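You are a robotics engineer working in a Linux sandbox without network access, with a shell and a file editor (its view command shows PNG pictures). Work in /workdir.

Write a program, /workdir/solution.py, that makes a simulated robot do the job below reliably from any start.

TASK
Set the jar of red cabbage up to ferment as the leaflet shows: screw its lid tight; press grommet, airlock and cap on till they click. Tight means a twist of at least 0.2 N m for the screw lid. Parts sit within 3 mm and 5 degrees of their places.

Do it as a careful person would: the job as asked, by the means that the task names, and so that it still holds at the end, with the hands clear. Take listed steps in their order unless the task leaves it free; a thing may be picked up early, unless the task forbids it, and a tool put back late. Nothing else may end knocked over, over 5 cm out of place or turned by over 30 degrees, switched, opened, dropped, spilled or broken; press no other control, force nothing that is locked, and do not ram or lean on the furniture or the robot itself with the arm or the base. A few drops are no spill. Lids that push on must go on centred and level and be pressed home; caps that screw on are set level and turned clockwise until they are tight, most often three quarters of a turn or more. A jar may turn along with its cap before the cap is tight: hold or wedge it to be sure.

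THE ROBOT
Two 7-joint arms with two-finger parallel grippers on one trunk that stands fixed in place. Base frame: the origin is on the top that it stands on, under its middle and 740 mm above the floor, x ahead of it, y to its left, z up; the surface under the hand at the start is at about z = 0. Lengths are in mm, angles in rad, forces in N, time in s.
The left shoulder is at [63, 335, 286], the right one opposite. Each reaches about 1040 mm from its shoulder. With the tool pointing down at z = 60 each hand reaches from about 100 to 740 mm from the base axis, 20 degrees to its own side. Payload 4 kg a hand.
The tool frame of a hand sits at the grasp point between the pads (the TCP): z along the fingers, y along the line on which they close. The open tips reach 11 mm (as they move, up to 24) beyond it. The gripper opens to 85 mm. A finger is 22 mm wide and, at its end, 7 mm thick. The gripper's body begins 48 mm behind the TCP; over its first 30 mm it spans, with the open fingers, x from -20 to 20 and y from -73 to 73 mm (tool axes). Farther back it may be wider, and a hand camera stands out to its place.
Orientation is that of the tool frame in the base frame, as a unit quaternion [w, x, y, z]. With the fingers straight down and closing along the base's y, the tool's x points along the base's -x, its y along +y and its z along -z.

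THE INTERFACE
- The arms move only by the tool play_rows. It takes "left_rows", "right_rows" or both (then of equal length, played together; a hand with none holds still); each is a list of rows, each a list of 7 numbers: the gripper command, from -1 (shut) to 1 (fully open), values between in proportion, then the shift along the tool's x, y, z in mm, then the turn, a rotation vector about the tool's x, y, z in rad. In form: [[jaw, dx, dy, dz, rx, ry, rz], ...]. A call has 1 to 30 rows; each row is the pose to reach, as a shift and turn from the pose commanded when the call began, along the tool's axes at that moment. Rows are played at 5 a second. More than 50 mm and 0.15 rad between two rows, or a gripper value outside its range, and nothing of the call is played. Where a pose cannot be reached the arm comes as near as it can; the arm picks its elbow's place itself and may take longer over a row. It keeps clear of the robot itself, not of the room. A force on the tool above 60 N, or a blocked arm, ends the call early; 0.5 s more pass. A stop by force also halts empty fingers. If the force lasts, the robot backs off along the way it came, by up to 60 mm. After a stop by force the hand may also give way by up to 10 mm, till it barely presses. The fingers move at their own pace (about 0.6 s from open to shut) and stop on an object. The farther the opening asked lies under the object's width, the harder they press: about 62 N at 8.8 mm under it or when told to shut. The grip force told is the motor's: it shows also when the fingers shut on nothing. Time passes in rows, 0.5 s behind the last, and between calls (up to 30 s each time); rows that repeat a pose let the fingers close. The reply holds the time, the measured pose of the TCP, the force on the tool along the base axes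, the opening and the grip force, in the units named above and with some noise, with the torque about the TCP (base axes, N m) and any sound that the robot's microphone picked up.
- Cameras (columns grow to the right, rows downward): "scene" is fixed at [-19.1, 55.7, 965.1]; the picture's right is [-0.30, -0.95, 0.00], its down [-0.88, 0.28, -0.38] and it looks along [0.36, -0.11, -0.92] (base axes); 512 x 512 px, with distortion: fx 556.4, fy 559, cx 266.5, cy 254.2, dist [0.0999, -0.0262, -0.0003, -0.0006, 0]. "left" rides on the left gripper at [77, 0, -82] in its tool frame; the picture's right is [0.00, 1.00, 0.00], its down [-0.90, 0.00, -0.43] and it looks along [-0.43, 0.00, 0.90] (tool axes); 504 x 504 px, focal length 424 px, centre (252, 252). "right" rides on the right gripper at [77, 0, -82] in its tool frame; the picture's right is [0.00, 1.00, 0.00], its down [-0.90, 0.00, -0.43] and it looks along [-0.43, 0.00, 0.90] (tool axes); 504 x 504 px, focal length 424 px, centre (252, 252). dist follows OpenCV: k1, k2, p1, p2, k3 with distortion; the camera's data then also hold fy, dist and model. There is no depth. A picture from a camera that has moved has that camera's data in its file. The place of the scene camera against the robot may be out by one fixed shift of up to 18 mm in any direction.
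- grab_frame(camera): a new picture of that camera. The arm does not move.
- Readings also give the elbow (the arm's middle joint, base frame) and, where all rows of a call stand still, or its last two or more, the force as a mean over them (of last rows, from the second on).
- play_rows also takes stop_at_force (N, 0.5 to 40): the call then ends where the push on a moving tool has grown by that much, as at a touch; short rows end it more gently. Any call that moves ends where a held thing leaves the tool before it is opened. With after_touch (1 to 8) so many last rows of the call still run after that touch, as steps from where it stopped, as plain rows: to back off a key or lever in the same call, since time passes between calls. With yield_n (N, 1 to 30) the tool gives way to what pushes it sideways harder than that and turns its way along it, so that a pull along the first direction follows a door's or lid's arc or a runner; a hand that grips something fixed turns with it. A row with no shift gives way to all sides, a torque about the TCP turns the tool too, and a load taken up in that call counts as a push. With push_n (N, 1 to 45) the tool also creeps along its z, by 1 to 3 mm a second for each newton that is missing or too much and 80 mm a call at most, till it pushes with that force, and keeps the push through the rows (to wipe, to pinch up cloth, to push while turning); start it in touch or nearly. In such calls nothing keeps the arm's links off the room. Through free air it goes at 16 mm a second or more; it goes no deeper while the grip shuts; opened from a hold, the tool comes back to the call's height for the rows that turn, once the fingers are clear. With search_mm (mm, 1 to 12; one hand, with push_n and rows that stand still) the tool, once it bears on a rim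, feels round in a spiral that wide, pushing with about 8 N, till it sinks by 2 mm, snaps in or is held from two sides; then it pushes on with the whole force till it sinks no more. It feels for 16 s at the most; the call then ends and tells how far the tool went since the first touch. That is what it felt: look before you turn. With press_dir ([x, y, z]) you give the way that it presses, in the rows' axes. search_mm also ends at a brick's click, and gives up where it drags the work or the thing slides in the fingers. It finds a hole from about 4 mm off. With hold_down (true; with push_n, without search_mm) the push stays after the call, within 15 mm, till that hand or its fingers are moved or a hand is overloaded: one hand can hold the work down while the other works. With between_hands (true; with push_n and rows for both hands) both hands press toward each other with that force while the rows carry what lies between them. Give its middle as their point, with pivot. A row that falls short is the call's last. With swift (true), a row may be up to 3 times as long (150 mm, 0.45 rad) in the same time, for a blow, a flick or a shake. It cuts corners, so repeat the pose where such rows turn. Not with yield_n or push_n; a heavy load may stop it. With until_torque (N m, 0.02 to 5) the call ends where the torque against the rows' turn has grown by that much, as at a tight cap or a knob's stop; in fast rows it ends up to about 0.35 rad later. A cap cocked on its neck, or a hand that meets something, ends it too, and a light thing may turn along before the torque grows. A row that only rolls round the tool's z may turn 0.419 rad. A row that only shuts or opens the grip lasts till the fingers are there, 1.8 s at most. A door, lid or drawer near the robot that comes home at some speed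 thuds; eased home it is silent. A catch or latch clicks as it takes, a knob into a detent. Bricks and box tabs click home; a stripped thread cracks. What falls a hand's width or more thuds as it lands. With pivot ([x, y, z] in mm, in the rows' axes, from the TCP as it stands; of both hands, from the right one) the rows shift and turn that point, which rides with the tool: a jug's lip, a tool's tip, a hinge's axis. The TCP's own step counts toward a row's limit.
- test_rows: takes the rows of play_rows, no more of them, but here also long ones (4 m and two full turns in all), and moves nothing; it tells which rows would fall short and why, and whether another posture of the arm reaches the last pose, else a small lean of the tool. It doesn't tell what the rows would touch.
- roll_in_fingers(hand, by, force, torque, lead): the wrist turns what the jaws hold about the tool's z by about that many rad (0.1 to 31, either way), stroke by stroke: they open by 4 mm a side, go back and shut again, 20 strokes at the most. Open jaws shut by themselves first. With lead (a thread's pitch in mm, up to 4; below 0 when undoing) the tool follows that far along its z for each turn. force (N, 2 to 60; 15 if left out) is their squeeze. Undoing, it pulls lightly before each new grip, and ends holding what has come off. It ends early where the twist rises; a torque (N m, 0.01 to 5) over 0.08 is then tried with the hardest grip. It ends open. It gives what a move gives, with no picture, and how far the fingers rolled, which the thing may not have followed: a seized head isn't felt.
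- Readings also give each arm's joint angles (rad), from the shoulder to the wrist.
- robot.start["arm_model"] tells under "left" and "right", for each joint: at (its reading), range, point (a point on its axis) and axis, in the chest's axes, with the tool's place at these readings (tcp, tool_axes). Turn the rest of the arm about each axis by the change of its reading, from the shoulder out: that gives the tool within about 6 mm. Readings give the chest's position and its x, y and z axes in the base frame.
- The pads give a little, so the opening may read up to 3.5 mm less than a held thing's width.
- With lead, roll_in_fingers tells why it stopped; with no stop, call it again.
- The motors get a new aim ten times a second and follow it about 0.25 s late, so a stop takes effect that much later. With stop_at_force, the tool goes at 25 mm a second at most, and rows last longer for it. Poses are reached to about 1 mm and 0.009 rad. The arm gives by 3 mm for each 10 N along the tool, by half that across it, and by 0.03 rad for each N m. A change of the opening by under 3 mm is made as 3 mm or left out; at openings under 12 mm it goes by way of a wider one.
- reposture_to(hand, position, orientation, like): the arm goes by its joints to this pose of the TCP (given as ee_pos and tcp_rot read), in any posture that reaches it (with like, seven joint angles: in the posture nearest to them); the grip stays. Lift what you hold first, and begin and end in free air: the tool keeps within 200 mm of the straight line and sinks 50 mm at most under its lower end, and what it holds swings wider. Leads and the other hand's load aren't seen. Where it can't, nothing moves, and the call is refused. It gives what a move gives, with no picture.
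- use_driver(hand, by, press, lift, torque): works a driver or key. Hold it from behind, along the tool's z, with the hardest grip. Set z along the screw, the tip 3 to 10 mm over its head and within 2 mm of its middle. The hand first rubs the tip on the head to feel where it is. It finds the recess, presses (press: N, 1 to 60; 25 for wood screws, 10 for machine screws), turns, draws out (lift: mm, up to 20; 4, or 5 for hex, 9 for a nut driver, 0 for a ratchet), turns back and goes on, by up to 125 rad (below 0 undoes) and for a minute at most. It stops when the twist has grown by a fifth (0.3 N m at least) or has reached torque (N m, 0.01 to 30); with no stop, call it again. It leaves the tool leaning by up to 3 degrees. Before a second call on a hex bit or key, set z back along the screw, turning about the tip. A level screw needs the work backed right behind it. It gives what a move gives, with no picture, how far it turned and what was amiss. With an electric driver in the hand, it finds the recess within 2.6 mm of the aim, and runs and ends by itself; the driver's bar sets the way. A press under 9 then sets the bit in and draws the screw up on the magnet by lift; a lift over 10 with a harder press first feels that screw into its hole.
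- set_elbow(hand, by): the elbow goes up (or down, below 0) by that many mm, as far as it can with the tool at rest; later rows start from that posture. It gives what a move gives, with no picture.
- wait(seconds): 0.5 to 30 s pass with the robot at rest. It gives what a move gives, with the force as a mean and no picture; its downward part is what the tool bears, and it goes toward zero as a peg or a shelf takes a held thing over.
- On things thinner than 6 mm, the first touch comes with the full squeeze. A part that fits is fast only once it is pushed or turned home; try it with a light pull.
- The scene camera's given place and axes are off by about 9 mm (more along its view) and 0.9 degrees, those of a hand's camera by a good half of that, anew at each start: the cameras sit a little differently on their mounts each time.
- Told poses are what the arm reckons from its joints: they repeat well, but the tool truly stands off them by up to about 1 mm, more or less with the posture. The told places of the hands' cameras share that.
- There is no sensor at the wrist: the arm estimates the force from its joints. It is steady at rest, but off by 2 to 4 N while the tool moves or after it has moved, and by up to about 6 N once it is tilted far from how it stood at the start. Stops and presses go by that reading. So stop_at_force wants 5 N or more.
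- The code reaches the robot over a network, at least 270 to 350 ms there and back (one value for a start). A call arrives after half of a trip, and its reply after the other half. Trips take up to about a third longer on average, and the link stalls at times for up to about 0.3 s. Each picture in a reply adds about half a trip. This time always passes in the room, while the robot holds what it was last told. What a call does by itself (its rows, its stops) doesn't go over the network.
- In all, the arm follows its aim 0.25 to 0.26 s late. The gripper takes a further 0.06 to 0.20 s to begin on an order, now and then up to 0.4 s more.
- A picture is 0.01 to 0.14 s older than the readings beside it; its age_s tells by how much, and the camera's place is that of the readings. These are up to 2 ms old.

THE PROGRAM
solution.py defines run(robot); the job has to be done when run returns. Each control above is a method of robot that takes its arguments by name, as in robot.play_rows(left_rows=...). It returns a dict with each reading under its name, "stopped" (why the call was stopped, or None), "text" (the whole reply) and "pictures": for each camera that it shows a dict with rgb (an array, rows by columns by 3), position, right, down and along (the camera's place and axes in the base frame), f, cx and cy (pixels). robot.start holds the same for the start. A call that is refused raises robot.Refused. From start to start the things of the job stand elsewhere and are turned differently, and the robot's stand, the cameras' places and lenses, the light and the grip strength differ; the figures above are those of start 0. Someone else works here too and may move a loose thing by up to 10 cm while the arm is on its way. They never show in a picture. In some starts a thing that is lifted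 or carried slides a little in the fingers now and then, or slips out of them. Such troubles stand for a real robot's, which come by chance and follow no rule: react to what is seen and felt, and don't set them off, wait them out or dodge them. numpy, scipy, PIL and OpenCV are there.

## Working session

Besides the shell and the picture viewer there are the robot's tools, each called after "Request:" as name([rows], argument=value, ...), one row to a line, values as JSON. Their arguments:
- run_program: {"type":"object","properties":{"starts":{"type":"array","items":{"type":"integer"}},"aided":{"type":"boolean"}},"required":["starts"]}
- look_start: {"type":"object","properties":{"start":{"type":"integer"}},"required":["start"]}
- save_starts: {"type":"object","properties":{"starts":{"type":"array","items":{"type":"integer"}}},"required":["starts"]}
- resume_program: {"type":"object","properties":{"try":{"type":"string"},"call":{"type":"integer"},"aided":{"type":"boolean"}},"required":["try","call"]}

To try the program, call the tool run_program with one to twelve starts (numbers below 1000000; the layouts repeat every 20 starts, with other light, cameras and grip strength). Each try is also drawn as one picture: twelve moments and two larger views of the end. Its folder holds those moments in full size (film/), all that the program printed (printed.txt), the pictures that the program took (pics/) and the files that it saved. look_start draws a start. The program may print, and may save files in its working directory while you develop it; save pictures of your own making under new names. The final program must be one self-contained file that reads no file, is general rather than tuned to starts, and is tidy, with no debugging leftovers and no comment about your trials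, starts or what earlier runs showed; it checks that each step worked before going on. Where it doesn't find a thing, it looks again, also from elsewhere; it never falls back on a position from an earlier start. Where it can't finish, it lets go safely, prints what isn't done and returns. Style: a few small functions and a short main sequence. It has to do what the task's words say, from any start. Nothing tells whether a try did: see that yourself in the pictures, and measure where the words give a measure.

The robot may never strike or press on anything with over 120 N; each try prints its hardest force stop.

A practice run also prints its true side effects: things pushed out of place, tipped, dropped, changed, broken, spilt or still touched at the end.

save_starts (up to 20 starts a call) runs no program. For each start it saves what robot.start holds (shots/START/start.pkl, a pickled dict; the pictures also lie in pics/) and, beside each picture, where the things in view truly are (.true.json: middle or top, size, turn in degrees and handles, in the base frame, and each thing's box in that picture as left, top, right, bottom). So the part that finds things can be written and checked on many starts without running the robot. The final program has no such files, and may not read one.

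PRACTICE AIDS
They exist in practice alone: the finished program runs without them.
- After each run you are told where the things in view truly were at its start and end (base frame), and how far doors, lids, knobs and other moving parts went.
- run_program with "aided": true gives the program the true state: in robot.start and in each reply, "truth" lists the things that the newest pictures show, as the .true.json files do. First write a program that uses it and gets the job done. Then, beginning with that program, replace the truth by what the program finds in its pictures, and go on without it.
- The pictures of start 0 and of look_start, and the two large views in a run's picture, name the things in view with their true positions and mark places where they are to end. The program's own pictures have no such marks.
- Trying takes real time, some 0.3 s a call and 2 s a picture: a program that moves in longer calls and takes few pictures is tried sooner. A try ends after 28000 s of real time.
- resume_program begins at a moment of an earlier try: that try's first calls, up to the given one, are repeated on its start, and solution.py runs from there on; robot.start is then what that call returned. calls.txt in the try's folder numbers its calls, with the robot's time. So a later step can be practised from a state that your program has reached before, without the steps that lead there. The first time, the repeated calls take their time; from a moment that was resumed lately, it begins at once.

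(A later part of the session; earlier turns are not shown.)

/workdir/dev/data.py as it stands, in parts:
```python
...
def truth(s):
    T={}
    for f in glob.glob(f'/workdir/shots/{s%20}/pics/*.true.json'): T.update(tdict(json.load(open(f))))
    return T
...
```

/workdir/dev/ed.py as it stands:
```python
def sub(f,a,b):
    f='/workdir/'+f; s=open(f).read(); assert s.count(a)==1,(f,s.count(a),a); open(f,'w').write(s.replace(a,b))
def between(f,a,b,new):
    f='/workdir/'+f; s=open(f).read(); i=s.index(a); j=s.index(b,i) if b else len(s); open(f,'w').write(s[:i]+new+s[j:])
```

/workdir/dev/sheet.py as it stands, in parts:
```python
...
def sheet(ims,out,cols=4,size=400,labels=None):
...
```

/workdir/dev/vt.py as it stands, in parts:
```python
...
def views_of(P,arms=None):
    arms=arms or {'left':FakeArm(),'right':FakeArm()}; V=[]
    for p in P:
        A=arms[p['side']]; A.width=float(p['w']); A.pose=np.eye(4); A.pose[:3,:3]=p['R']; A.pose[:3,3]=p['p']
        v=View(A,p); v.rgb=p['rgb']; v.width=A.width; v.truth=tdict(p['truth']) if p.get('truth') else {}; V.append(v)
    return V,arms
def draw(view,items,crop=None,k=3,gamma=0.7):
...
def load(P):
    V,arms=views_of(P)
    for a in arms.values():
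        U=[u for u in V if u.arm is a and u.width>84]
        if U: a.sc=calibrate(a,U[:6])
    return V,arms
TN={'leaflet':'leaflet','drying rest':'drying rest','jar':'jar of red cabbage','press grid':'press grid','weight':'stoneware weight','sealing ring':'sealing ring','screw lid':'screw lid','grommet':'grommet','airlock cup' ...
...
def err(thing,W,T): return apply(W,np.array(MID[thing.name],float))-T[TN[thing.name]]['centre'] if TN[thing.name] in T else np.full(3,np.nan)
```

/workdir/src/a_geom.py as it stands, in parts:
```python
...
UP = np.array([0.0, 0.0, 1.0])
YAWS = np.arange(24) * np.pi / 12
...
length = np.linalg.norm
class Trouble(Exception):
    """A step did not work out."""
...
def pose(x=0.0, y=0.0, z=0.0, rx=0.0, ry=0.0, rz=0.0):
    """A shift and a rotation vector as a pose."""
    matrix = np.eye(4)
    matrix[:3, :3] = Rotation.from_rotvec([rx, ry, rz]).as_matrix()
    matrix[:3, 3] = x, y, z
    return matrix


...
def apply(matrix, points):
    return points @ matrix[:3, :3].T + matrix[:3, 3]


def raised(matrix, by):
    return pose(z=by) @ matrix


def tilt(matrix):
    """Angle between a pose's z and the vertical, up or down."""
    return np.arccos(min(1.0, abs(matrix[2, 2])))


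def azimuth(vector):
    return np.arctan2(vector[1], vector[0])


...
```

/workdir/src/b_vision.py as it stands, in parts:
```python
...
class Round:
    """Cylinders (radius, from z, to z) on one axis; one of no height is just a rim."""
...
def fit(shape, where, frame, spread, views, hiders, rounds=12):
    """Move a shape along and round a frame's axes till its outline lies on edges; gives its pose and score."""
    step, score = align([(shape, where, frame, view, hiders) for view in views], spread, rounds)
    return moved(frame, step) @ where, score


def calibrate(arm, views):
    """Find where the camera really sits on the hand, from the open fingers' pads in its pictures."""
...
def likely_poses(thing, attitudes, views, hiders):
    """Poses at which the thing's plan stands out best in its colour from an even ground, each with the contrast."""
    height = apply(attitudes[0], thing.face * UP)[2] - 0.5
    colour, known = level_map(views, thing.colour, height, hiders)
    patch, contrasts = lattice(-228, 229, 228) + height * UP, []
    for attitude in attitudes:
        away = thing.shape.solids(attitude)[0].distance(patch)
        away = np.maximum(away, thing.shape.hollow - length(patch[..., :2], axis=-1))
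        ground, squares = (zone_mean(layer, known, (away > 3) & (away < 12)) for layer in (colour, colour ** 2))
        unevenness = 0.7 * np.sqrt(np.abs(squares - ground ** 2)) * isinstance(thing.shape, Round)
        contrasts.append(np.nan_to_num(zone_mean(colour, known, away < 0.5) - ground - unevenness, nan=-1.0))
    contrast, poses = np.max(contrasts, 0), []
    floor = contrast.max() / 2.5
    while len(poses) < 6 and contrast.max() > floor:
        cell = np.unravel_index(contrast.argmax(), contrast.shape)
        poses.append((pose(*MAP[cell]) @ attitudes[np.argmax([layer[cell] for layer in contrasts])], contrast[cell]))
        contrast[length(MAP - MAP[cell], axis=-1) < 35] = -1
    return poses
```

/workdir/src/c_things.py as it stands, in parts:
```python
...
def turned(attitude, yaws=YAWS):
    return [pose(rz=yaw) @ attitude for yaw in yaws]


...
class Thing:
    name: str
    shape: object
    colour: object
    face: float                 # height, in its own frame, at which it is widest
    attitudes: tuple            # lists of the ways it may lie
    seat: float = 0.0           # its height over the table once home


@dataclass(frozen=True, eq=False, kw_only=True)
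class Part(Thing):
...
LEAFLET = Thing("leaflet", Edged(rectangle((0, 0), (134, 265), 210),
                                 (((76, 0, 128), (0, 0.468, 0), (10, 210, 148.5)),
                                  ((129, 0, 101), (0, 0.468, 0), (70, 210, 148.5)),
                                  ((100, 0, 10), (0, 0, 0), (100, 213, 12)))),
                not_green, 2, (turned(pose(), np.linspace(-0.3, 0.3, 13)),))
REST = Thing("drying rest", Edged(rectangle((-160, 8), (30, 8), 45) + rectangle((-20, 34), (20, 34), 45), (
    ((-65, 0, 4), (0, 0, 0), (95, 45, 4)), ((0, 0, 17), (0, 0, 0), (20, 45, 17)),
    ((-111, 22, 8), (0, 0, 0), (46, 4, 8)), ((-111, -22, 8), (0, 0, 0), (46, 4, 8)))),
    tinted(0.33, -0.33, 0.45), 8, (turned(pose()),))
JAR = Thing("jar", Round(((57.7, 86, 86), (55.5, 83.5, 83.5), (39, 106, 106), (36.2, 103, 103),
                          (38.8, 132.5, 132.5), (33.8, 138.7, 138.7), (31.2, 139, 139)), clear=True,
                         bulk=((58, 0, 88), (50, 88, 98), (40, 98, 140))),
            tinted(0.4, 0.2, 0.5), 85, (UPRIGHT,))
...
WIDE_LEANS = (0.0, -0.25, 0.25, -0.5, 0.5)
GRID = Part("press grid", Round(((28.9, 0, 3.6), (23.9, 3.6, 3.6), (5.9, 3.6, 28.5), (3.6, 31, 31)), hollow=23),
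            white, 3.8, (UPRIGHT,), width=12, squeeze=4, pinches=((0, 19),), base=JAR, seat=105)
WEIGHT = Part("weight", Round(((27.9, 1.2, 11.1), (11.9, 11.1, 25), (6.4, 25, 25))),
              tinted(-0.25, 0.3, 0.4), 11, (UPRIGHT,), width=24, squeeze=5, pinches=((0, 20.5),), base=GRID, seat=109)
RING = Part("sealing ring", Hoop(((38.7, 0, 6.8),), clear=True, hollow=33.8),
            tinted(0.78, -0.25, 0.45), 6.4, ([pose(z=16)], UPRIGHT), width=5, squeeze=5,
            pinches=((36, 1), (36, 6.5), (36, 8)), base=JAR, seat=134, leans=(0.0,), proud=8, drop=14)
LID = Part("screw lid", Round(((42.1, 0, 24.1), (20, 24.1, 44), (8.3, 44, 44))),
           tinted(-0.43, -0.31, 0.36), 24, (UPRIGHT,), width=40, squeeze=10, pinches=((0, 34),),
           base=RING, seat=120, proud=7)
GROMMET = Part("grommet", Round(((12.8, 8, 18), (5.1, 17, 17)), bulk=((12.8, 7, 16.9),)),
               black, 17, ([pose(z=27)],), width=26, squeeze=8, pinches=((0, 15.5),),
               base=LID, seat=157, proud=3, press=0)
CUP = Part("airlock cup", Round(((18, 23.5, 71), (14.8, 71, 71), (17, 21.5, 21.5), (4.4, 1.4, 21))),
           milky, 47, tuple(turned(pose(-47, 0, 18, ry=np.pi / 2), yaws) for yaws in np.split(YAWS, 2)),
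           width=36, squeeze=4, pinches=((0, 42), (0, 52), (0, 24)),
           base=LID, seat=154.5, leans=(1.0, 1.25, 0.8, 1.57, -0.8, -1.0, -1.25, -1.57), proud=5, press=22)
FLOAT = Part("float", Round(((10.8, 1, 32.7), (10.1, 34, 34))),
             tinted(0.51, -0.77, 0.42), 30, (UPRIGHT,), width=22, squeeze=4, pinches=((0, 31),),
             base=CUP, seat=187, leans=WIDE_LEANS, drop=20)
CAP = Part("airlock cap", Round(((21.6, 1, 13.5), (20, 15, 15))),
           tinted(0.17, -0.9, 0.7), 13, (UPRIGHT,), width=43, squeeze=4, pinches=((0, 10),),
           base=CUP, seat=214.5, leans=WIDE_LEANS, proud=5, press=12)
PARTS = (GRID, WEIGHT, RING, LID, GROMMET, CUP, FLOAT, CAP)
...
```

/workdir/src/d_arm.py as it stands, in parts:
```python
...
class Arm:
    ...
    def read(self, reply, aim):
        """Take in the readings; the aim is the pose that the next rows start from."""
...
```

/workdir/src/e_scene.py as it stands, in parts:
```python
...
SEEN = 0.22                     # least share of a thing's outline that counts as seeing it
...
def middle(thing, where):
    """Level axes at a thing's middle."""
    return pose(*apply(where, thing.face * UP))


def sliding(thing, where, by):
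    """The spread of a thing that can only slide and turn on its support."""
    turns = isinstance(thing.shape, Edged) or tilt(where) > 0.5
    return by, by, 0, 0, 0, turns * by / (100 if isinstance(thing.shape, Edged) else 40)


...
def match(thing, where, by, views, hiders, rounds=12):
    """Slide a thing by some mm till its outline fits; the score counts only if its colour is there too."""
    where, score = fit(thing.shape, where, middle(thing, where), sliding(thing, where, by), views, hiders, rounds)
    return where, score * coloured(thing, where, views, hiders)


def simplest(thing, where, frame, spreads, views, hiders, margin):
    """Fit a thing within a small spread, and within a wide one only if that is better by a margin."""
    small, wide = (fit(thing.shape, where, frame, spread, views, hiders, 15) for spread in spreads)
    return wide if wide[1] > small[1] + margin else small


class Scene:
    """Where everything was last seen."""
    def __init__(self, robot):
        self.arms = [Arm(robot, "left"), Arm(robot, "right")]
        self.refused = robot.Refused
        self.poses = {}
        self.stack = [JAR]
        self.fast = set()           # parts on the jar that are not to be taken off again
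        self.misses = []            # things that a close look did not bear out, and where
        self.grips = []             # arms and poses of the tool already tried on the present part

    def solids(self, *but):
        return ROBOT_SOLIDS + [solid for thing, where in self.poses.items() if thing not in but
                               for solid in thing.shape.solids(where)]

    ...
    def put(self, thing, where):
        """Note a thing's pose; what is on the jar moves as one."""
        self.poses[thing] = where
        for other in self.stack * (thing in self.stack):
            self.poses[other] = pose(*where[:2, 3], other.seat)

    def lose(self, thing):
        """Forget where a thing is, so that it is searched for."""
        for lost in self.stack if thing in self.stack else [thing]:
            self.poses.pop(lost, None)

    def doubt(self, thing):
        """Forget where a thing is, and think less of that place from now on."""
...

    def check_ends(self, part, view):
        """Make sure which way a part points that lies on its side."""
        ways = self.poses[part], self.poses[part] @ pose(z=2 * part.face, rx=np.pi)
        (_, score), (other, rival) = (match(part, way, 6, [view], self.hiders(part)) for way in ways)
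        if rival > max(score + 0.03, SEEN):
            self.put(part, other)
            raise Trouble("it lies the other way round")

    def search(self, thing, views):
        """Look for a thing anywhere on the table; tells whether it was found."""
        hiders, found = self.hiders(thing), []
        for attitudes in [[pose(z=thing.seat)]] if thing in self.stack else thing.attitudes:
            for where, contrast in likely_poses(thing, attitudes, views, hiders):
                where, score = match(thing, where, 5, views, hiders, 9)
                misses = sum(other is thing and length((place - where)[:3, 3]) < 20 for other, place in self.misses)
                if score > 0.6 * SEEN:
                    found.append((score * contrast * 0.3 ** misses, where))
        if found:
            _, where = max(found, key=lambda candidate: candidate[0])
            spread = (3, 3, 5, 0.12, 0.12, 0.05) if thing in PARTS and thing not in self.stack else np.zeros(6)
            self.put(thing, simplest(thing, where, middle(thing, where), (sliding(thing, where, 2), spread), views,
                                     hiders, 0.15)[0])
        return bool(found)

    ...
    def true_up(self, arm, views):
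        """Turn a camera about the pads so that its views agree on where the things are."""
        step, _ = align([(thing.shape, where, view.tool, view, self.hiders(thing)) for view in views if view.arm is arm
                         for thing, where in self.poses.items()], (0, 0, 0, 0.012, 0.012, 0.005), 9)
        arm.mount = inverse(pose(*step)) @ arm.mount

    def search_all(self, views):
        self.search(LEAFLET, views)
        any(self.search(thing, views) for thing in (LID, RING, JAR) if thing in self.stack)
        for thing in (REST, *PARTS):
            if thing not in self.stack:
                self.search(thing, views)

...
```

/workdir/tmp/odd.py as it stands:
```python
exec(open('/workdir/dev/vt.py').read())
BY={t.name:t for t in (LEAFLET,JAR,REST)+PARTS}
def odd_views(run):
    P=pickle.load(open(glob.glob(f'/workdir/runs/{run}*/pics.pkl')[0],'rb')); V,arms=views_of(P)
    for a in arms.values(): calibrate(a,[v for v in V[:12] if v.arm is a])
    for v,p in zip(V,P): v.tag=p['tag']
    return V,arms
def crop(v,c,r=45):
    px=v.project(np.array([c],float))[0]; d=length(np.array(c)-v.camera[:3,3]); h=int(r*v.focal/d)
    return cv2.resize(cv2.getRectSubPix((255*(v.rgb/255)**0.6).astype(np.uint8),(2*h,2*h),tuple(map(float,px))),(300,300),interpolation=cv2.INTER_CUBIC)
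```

View /workdir/tmp/m.png

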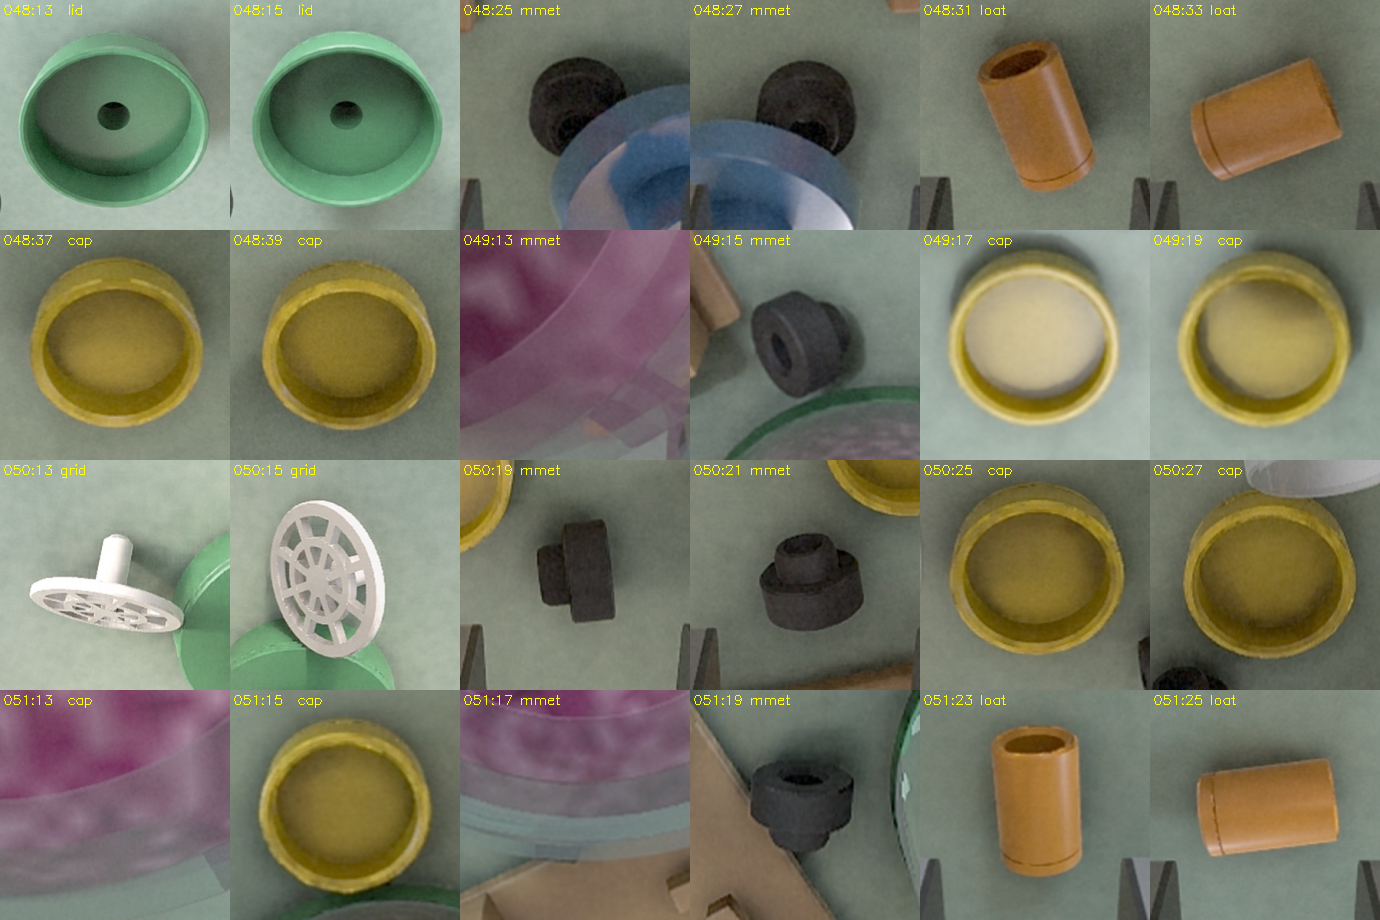

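```bash
cd /workdir && rm -rf tmp/src_047 && cp -r src tmp/src_047 && cat > tmp/ed1.py <<'E'
import sys; sys.path.insert(0,'dev'); from ed import *
c='src/c_things.py'; e='src/e_scene.py'; b='src/b_vision.py'
sub(b,"height = apply(attitudes[0], thing.face * UP)[2] - 0.5","height = apply(attitudes[0], (thing.face - 0.5) * UP)[2]")
sub(c,"""    seat: float = 0.0           # its height over the table once home
""","""    seat: float = 0.0           # its height over the table once home
    tips: tuple = ()            # angles at which it may come to rest after a fall
    mark: Round = None          # a detail that tells its ends apart
""")
sub(c,"""base=JAR, seat=105)""","""base=JAR, seat=105,
            tips=(2.32,))""")
sub(c,"""base=GRID, seat=109)""","""base=GRID, seat=109,
              tips=(2.42, np.pi))""")
sub(c,"""base=RING, seat=120, proud=7)""","""base=RING, seat=120, proud=7, tips=(2.41, np.pi), mark=Round(((39, 0, 0),), clear=True))""")
sub(c,"""base=LID, seat=157, proud=3, press=0)""","""base=LID, seat=157, proud=3, press=0, tips=(0, 0.96, 1.57, np.pi), mark=Round(((8, 0.5, 7),)))""")
sub(c,"""proud=5, press=22)""","""proud=5, press=22,
           tips=(np.pi,), mark=Round(((4.4, 1.4, 21),)))""")
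sub(c,"""leans=WIDE_LEANS, drop=20)""","""leans=WIDE_LEANS, drop=20, tips=(1.57, np.pi),
             mark=Round(((8, 0, 0), (10.9, 30.5, 30.5)), clear=True))""")
sub(c,"""proud=5, press=12)""","""proud=5, press=12, tips=(np.pi,),
           mark=Round(((18.2, 0, 0),), clear=True))""")
sub(e,"""def simplest(""","""def weigh(thing, where, by, views, hiders):
    \"\"\"Like match, but the thing's mark counts for much, either way, wherever it should show.\"\"\"
    where, score = match(thing, where, by, views, hiders, 9)
    if thing.mark and score > 0:
        _, shown = fit(thing.mark, where, middle(thing, where), sliding(thing, where, 0.7), views,
                       hiders + thing.shape.solids(where)[:1], 6)
        score += 1.5 * (shown - 0.4 * score) * (shown != 0)
    return where, score


def fallen(thing):
    \"\"\"Lists of the ways a thing may lie on the table after a fall.\"\"\"
    for angle in thing.tips:
        tipped = pose(ry=angle) @ pose(z=-thing.face)
        lowest = min(apply(tipped, np.array([radius, 0, z]))[2] for shape in (thing.shape, thing.mark) if shape
                     for radius, *ends in shape.cylinders for z in ends)
        for yaws in np.split(YAWS, 8) if tilt(tipped) > 0.1 else [[0.0]]:
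            yield turned(raised(tipped, -lowest), yaws)


def simplest(""")
sub(e,"""        self.misses = [] ""","""        self.upset = set()          # things that were lost from sight and may have fallen over
        self.misses = [] """)
sub(e,"""            self.poses.pop(lost, None)
""","""            self.poses.pop(lost, None)
        self.upset.add(thing)
""")
between(e,"    def check_ends(self, part, view):","            _, where = max(found",'''    def attitudes(self, thing):
        """Lists of the ways a thing may be standing or lying now."""
        if thing in self.stack:
            return [[pose(z=thing.seat)]]
        return [*thing.attitudes, *(fallen(thing) if thing in self.upset else ())]

    def check_attitude(self, part, view):
        """Make sure from close by which way a part points."""
        now, hiders = self.poses[part], self.hiders(part)
        place = pose(*middle(part, now)[:2, 3])
        ways = [weigh(part, way, 6, [view], hiders) for way in
                [now] + [place @ way for ways in self.attitudes(part) for way in ways[::2]]]
        where, score = max(ways, key=lambda way: way[1] - 0.05 * (way[0][:3, 2] @ now[:3, 2] < 0.95))
        if score > SEEN:
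            self.put(part, where)
            if where[:3, 2] @ now[:3, 2] < 0.95:
                raise Trouble("it lies another way")

    def search(self, thing, views):
        """Look for a thing anywhere on the table; tells whether it was found."""
        hiders, found = self.hiders(thing), []
        for attitudes in self.attitudes(thing):
            for where, contrast in likely_poses(thing, attitudes, views, hiders):
                where, score = (match if thing in self.stack else weigh)(thing, where, 5, views, hiders)
                misses = sum(other is thing and length((place - where)[:3, 3]) < 20 for other, place in self.misses)
                if score > 0.6 * SEEN:
                    found.append((score * contrast * 0.3 ** misses, where))
        if found:
''')
E
cat dev/ed.py; python tmp/ed1.py && sed -n '/def check_attitude/,/def make_room/p' src/e_scene.py
```

```text
def sub(f,a,b):
    f='/workdir/'+f; s=open(f).read(); assert s.count(a)==1,(f,s.count(a),a); open(f,'w').write(s.replace(a,b))
def between(f,a,b,new):
    f='/workdir/'+f; s=open(f).read(); i=s.index(a); j=s.index(b,i) if b else len(s); open(f,'w').write(s[:i]+new+s[j:])
    def check_attitude(self, part, view):
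        """Make sure from close by which way a part points."""
        now, hiders = self.poses[part], self.hiders(part)
        place = pose(*middle(part, now)[:2, 3])
        ways = [weigh(part, way, 6, [view], hiders) for way in
                [now] + [place @ way for ways in self.attitudes(part) for way in ways[::2]]]
        where, score = max(ways, key=lambda way: way[1] - 0.05 * (way[0][:3, 2] @ now[:3, 2] < 0.95))
        if score > SEEN:
            self.put(part, where)
            if where[:3, 2] @ now[:3, 2] < 0.95:
                raise Trouble("it lies another way")

    def search(self, thing, views):
        """Look for a thing anywhere on the table; tells whether it was found."""
        hiders, found = self.hiders(thing), []
        for attitudes in self.attitudes(thing):
            for where, contrast in likely_poses(thing, attitudes, views, hiders):
                where, score = (match if thing in self.stack else weigh)(thing, where, 5, views, hiders)
                misses = sum(other is thing and length((place - where)[:3, 3]) < 20 for other, place in self.misses)
                if score > 0.6 * SEEN:
                    found.append((score * contrast * 0.3 ** misses, where))
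        if found:
            _, where = max(found, key=lambda candidate: candidate[0])
            spread = (3, 3, 5, 0.12, 0.12, 0.05) if thing in PARTS and thing not in self.stack else np.zeros(6)
            self.put(thing, simplest(thing, where, middle(thing, where), (sliding(thing, where, 2), spread), views,
                                     hiders, 0.15)[0])
        return bool(found)

    def make_room(self, arm):
```

```bash
cd /workdir && cat > tmp/u32.py <<'E'
exec(open('/workdir/tmp/odd.py').read())
from multiprocessing import Pool
deg=lambda W:int(round(np.degrees(np.arccos(np.clip(W[2,2],-1,1)))))
def one(run):
    P=pickle.load(open(glob.glob(f'/workdir/runs/{run}*/pics.pkl')[0],'rb')); V,arms=views_of(P)
    for a in arms.values(): calibrate(a,[v for v in V[:12] if v.arm is a])
    T={}; [T.update(v.truth) for v in V[:12]]
    S=Scene.__new__(Scene); S.poses={}; S.stack=[JAR]; S.misses=[]; S.upset=set(); t0=time.time()
    S.search(LEAFLET,V[:12]); S.search(JAR,V[:12]); S.search(REST,V[:12])
    for p in PARTS:
        if TN[p.name] in T and (T[TN[p.name]]['tilt']<3 or p is CUP): S.search(p,V[:12])
    [S.true_up(a,V[:12]) for a in arms.values()]
    S.upset=set(PARTS); S.search_all(V[:12]); out=[run+' %.0fs'%(time.time()-t0)]
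    for p in PARTS:
        t=T.get(TN[p.name])
        if not t or p is RING: continue
        if p not in S.poses: out.append(p.name+' NOT FOUND'); continue
        s='  %-12s true %3d survey %3d e%.0f |'%(p.name,t['tilt'],deg(S.poses[p]),length(err(p,S.poses[p],T))); W=S.poses[p]
        for i,(v,q) in enumerate(zip(V,P)):
            if i<12: continue
            if not(q.get('tag')==p.name and i%2==0 or 'fits' in q and q['load'] is None and p.name not in q['stack'] and q['fits'][0][0]==p.name): continue
            for start in (W,pose(*t['centre'][:2])@p.attitudes[0][0])[:1+('tag' in q)]:
                S.poses[p]=start
                try: S.check_attitude(p,v)
                except Trouble: s+='!'
                s+='%d e%.0f,'%(deg(S.poses[p]),length(err(p,S.poses[p],v.truth)))
            s+=' '
        S.poses[p]=W; out.append(s)
    return '\n'.join(out)
if __name__=='__main__':
    with Pool(2) as p:
        for r in p.imap(one,sys.argv[1:]): print(r,flush=True)
E
time OMP_NUM_THREADS=1 python tmp/u32.py 048 049 050 051
```

```text
048 158s
  press grid   true   0 survey   0 e2 |
  weight       true  24 survey 180 e11 |180 e11,!180 e11, !139 e7,!139 e7, 180 e11,!180 e11, 
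  screw lid    true 180 survey 180 e2 |180 e1,!180 e1, 180 e1,!180 e1, 180 e1,!180 e1, 
  grommet      true 180 survey 180 e1 |180 e1,!180 e1, !90 e7,!90 e7, !0 e3,0 e3, 
  airlock cup  true  90 survey  90 e1 |
  float        true  90 survey  90 e1 |90 e1,!90 e1, !90 e4,!90 e1, !90 e6,!90 e1, 
  airlock cap  true 180 survey 180 e1 |180 e1,!180 e1, 180 e1,!180 e1, 180 e1,!180 e1, 
049 192s
  press grid   true   0 survey   0 e1 |
  weight       true   0 survey   0 e1 |
  screw lid    true   0 survey   0 e1 |
  grommet      true  55 survey  55 e2 |55 e2,0 e25, 55 e2,!90 e11, 55 e1,!55 e1, 
  airlock cup  true  90 survey  90 e2 |
  float        true  89 survey  90 e4 |
  airlock cap  true 180 survey 180 e1 |180 e1,!180 e1, 180 e1,!180 e1, 180 e1,!180 e1, 
050 191s
  press grid   true 133 survey 133 e578 |133 e578,!133 e1, 133 e578,!133 e2, 133 e578,!133 e2, 
  weight       true   0 survey   0 e2 |
  screw lid    true   0 survey   0 e1 |
  grommet      true  90 survey  90 e2 |90 e1,!90 e1, 90 e1,!90 e1, 90 e1,!90 e2, 
  airlock cup  true  90 survey  90 e1 |
  float        true  89 survey  90 e911 |
  airlock cap  true 180 survey 180 e2 |180 e1,!180 e1, 180 e1,!180 e1, 180 e2,!180 e2, 
051 195s
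  press grid   true   0 survey   0 e1 |
  weight       true   0 survey   0 e1 |
  screw lid    true   0 survey   0 e1 |
  grommet      true  90 survey  55 e1 |55 e1,0 e24, !90 e2,!90 e1, 
  airlock cup  true  90 survey  90 e2 |
  float        true  89 survey  90 e2 |90 e2,!90 e2, 90 e1,!90 e1, !90 e7,!90 e7, 
  airlock cap  true 180 survey 180 e1 |!0 e4,0 e4, 180 e1,!180 e1, 180 e1,!180 e1, 
real	6m54.065s
user	13m20.184s
sys	0m3.313s
```

```bash
cd /workdir; cat > tmp/u33.py <<'E'
exec(open('/workdir/tmp/odd.py').read())
for run,idx in (('048',range(30,36)),('051',range(22,28))):
    V,_=odd_views(run)
    for i in idx:
        v=V[i]; c=np.array(v.truth['float']['centre'],float)
        ways=[match(FLOAT,pose(c[0],c[1],11,rz=y)@pose(ry=np.pi/2)@pose(z=-17),4,[v],[]) for y in YAWS]
        W,s=max(ways,key=lambda w:w[1]); out=[]
        for w in (W,W@pose(z=34,rx=np.pi)):
            w,s=match(FLOAT,w,2,[v],[]); r=[]
            for m in [Round(((8,0,0),),clear=True),Round(((8,.9,.9),),clear=True),Round(((8.6,.9,.9),),clear=True)]+[Round(((10.9,z,z),),clear=True) for z in (28,29,30,31)]:
                r.append('%3d'%(100*fit(m,w,middle(FLOAT,w),sliding(FLOAT,w,.3),[v],FLOAT.shape.solids(w)[:1],6)[1]))
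            out.append((round(azimuth(w[:,2]),1),'%d: '%(100*s)+' '.join(r)))
        print(run,i,sorted(out))
V,_=odd_views('050'); S=Scene.__new__(Scene); S.poses={}; S.stack=[JAR]; S.misses=[]; S.upset=set(); V=V[:12]
for t in (LEAFLET,JAR,REST,LID,CUP): S.search(t,V)
S.upset={GRID}; H=S.hiders(GRID)
for A in S.attitudes(GRID):
    print([(tuple(w[:2,3].round().astype(int).tolist()),'%.2f %.2f'%(c,weigh(GRID,w,5,V,H)[1])) for w,c in likely_poses(GRID,A,V,H)[:4]])
E
python tmp/u33.py
```

```text
048 30 [(np.float64(-2.7), '53:  38  34  49   0   0   0   0'), (np.float64(0.4), '51:   0   0   0   0   0   0   0')]
048 31 [(np.float64(-2.7), '57:  35  35  35   0   0   0   0'), (np.float64(0.4), '54:   0   0   0   0   0   0   0')]
048 32 [(np.float64(-2.7), '46:  33  34  33   0   0   0   0'), (np.float64(0.4), '42:   0   0   0   0   0   0   0')]
048 33 [(np.float64(-2.7), '46:  38  38  37   0   0   0   0'), (np.float64(0.4), '44:   0   0   0   0   0   0   0')]
048 34 [(np.float64(-2.7), '48:   0   0   0   0   0   0   0'), (np.float64(0.4), '63:  24   0   0   0   0   0   0')]
048 35 [(np.float64(-2.7), '51:   0   0   0   0   0   0   0'), (np.float64(0.4), '63:  25  24  24   0   0   0   0')]
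051 22 [(np.float64(-2.8), '55:  47  46  58   0   0   0   0'), (np.float64(0.4), '52:   0   0   0   0   0   0   0')]
051 23 [(np.float64(-2.8), '60:  33   0  50   0   0   0   0'), (np.float64(0.4), '54:   0   0   0   0   0   0   0')]
051 24 [(np.float64(-2.8), '57:  49  49  50   0   0   0   0'), (np.float64(0.4), '56:   0   0   0   0   0   0   0')]
051 25 [(np.float64(-2.8), '57:  44  44   0   0   0   0   0'), (np.float64(0.4), '55:   0   0   0   0   0   0   0')]
051 26 [(np.float64(-2.8), '55:   0   0   0   0   0   0   0'), (np.float64(0.4), '69:  25   0   0   0   0   0   0')]
051 27 [(np.float64(-2.8), '54:   0   0   0   0   0   0   0'), (np.float64(0.4), '71:  28  27  27   0   0   0   0')]
[((342, -279), '0.09 0.22'), ((357, -492), '0.09 0.04'), ((525, 495), '0.05 0.06'), ((63, 495), '0.05 0.04')]
[((270, 308), '0.53 0.17'), ((102, -307), '0.46 0.07'), ((432, -39), '0.44 0.11'), ((438, -103), '0.43 0.00')]
[((83, -288), '0.47 0.05'), ((236, 339), '0.41 0.00'), ((233, 273), '0.35 0.00'), ((265, 292), '0.35 0.19')]
[((286, 336), '0.43 0.00'), ((286, 273), '0.33 0.09'), ((237, 330), '0.32 0.00'), ((136, -297), '0.29 -0.00')]
[((422, -487), '0.60 0.06'), ((269, 287), '0.56 0.20'), ((108, -331), '0.43 0.00'), ((317, -487), '0.36 0.03')]
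[((272, 310), '0.50 0.13'), ((255, 358), '0.44 0.03'), ((81, -254), '0.34 0.02'), ((432, -24), '0.33 0.10')]
[((286, 324), '0.42 0.04'), ((266, 293), '0.36 0.12'), ((283, 261), '0.34 0.07'), ((245, 350), '0.34 0.00')]
[((236, 327), '0.38 0.05'), ((428, -496), '0.37 0.00'), ((288, 333), '0.36 0.00'), ((236, 254), '0.34 0.00')]
[((271, 286), '0.51 0.13'), ((267, 358), '0.43 0.00'), ((421, -485), '0.36 0.00'), ((594, -443), '0.34 0.03')]
```

```bash
cd /workdir && cat > tmp/u34.py <<'E'
exec(open('/workdir/tmp/odd.py').read())
V,_=odd_views('051'); U=V[22:28]; c=np.array(U[0].truth['float']['centre'],float)
W=pose(c[0],c[1],11,rz=-2.8)@pose(ry=np.pi/2)@pose(z=-17)
W,s=fit(FLOAT.shape,W,middle(FLOAT,W),(2,2,1,0,0,.1),U,[]); print(s,apply(W,17*UP))
ims=[draw(v,[(Round(FLOAT.shape.cylinders+((10.9,30,30),(8,0,0))),W,[])],1.25,6) for v in (V[23],V[25],V[27])]
sheet(ims,'/workdir/tmp/m.png',3,450,[23,25,27])
for name,f,vals in (('groove z',lambda a:(10.9,a,a),np.arange(27,33,.5)),('mouth r',lambda a:(a,0,0),np.arange(7,10.6,.4)),('top r',lambda a:(a,34,34),np.arange(8,11.3,.4)),('low z',lambda a:(10.9,a,a),np.arange(-1,3,.5)),('high z',lambda a:(10.9,a,a),np.arange(31.5,35.5,.5))):
    print(name,['%.1f:%d'%(a,100*fit(Round((f(a),),clear=True),W,W,np.zeros(6),U,FLOAT.shape.solids(W)[:1],1)[1]) for a in vals])
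E
python tmp/u34.py
```

```text
0.55422659572226 [ 92.24 120.53  10.74]
groove z ['27.0:3', '27.5:4', '28.0:5', '28.5:11', '29.0:29', '29.5:19', '30.0:24', '30.5:19', '31.0:8', '31.5:7', '32.0:11', '32.5:27']
mouth r ['7.0:21', '7.4:24', '7.8:29', '8.2:36', '8.6:41', '9.0:44', '9.4:42', '9.8:38', '10.2:37']
top r ['8.0:17', '8.4:20', '8.8:25', '9.2:28', '9.6:30', '10.0:29', '10.4:25', '10.8:19', '11.2:14']
low z ['-1.0:14', '-0.5:21', '0.0:29', '0.5:31', '1.0:28', '1.5:13', '2.0:4', '2.5:0']
high z ['31.5:7', '32.0:11', '32.5:27', '33.0:42', '33.5:32', '34.0:17', '34.5:6', '35.0:4']
```

View /workdir/tmp/m.png

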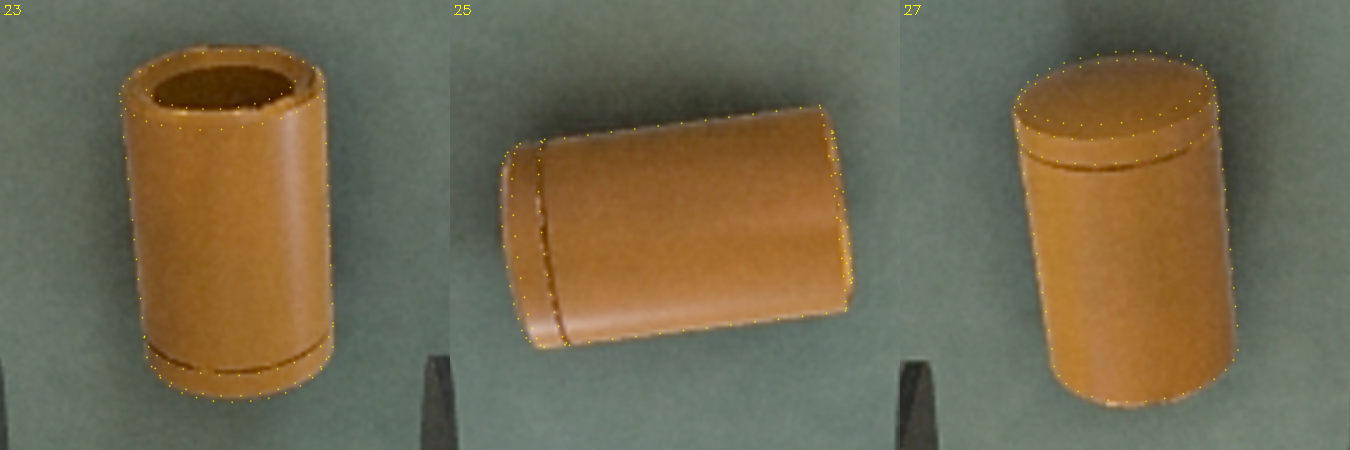

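```bash
cd /workdir && cat > tmp/u33.py <<'E'
exec(open('/workdir/tmp/odd.py').read())
M=[Round(((10.9,29.1,29.1),(10.9,30.2,30.2)),clear=True),Round(((10.9,29.1,29.1),(10.9,30.2,30.2),(7.9,0.5,0.5)),clear=True)]
for run,idx,yaw in (('048',range(30,36),-2.7),('051',range(22,28),-2.8),('049',[],0)):
    V,_=odd_views(run)
    for U in [V[:12]]+[[V[i]] for i in idx]:
        T={}; [T.update(v.truth) for v in U]; c=np.array(T['float']['centre'],float); out=[]
        if not yaw: yaw=max(YAWS[:12],key=lambda y:match(FLOAT,pose(c[0],c[1],11,rz=y)@pose(ry=np.pi/2)@pose(z=-17),4,U,[])[1])
        for y in (yaw,yaw+np.pi):
            w,s=match(FLOAT,pose(c[0],c[1],11,rz=y)@pose(ry=np.pi/2)@pose(z=-17),3,U,[])
            out.append('%d: '%(100*s)+' '.join('%3d'%(100*fit(m,w,middle(FLOAT,w),sliding(FLOAT,w,.7),U,FLOAT.shape.solids(w)[:1],6)[1]) for m in M))
        print(run,len(U),out)
E
python tmp/u33.py
```

```text
048 12 ['32:   6   7', '32:   8   8']
048 1 ['53:  39  38', '51:   6  17']
048 1 ['57:  47  45', '54:  11  19']
048 1 ['46:  30  36', '42: -10   6']
048 1 ['46:  48  41', '44:  -7  11']
048 1 ['48:  41  41', '63:  39  20']
048 1 ['51:  38  38', '63:  43  22']
051 12 ['32:  23  22', '30:  16  17']
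051 1 ['55:  48  49', '52:  16  16']
051 1 ['60:  52  49', '54:   8   8']
051 1 ['57:  26  40', '56:  -4   6']
051 1 ['57:  28  37', '55:  34   4']
051 1 ['55:  47  47', '69:  41  28']
051 1 ['54:  48  48', '71:  42  41']
049 12 ['24:  12  12', '0:   6   0']
```

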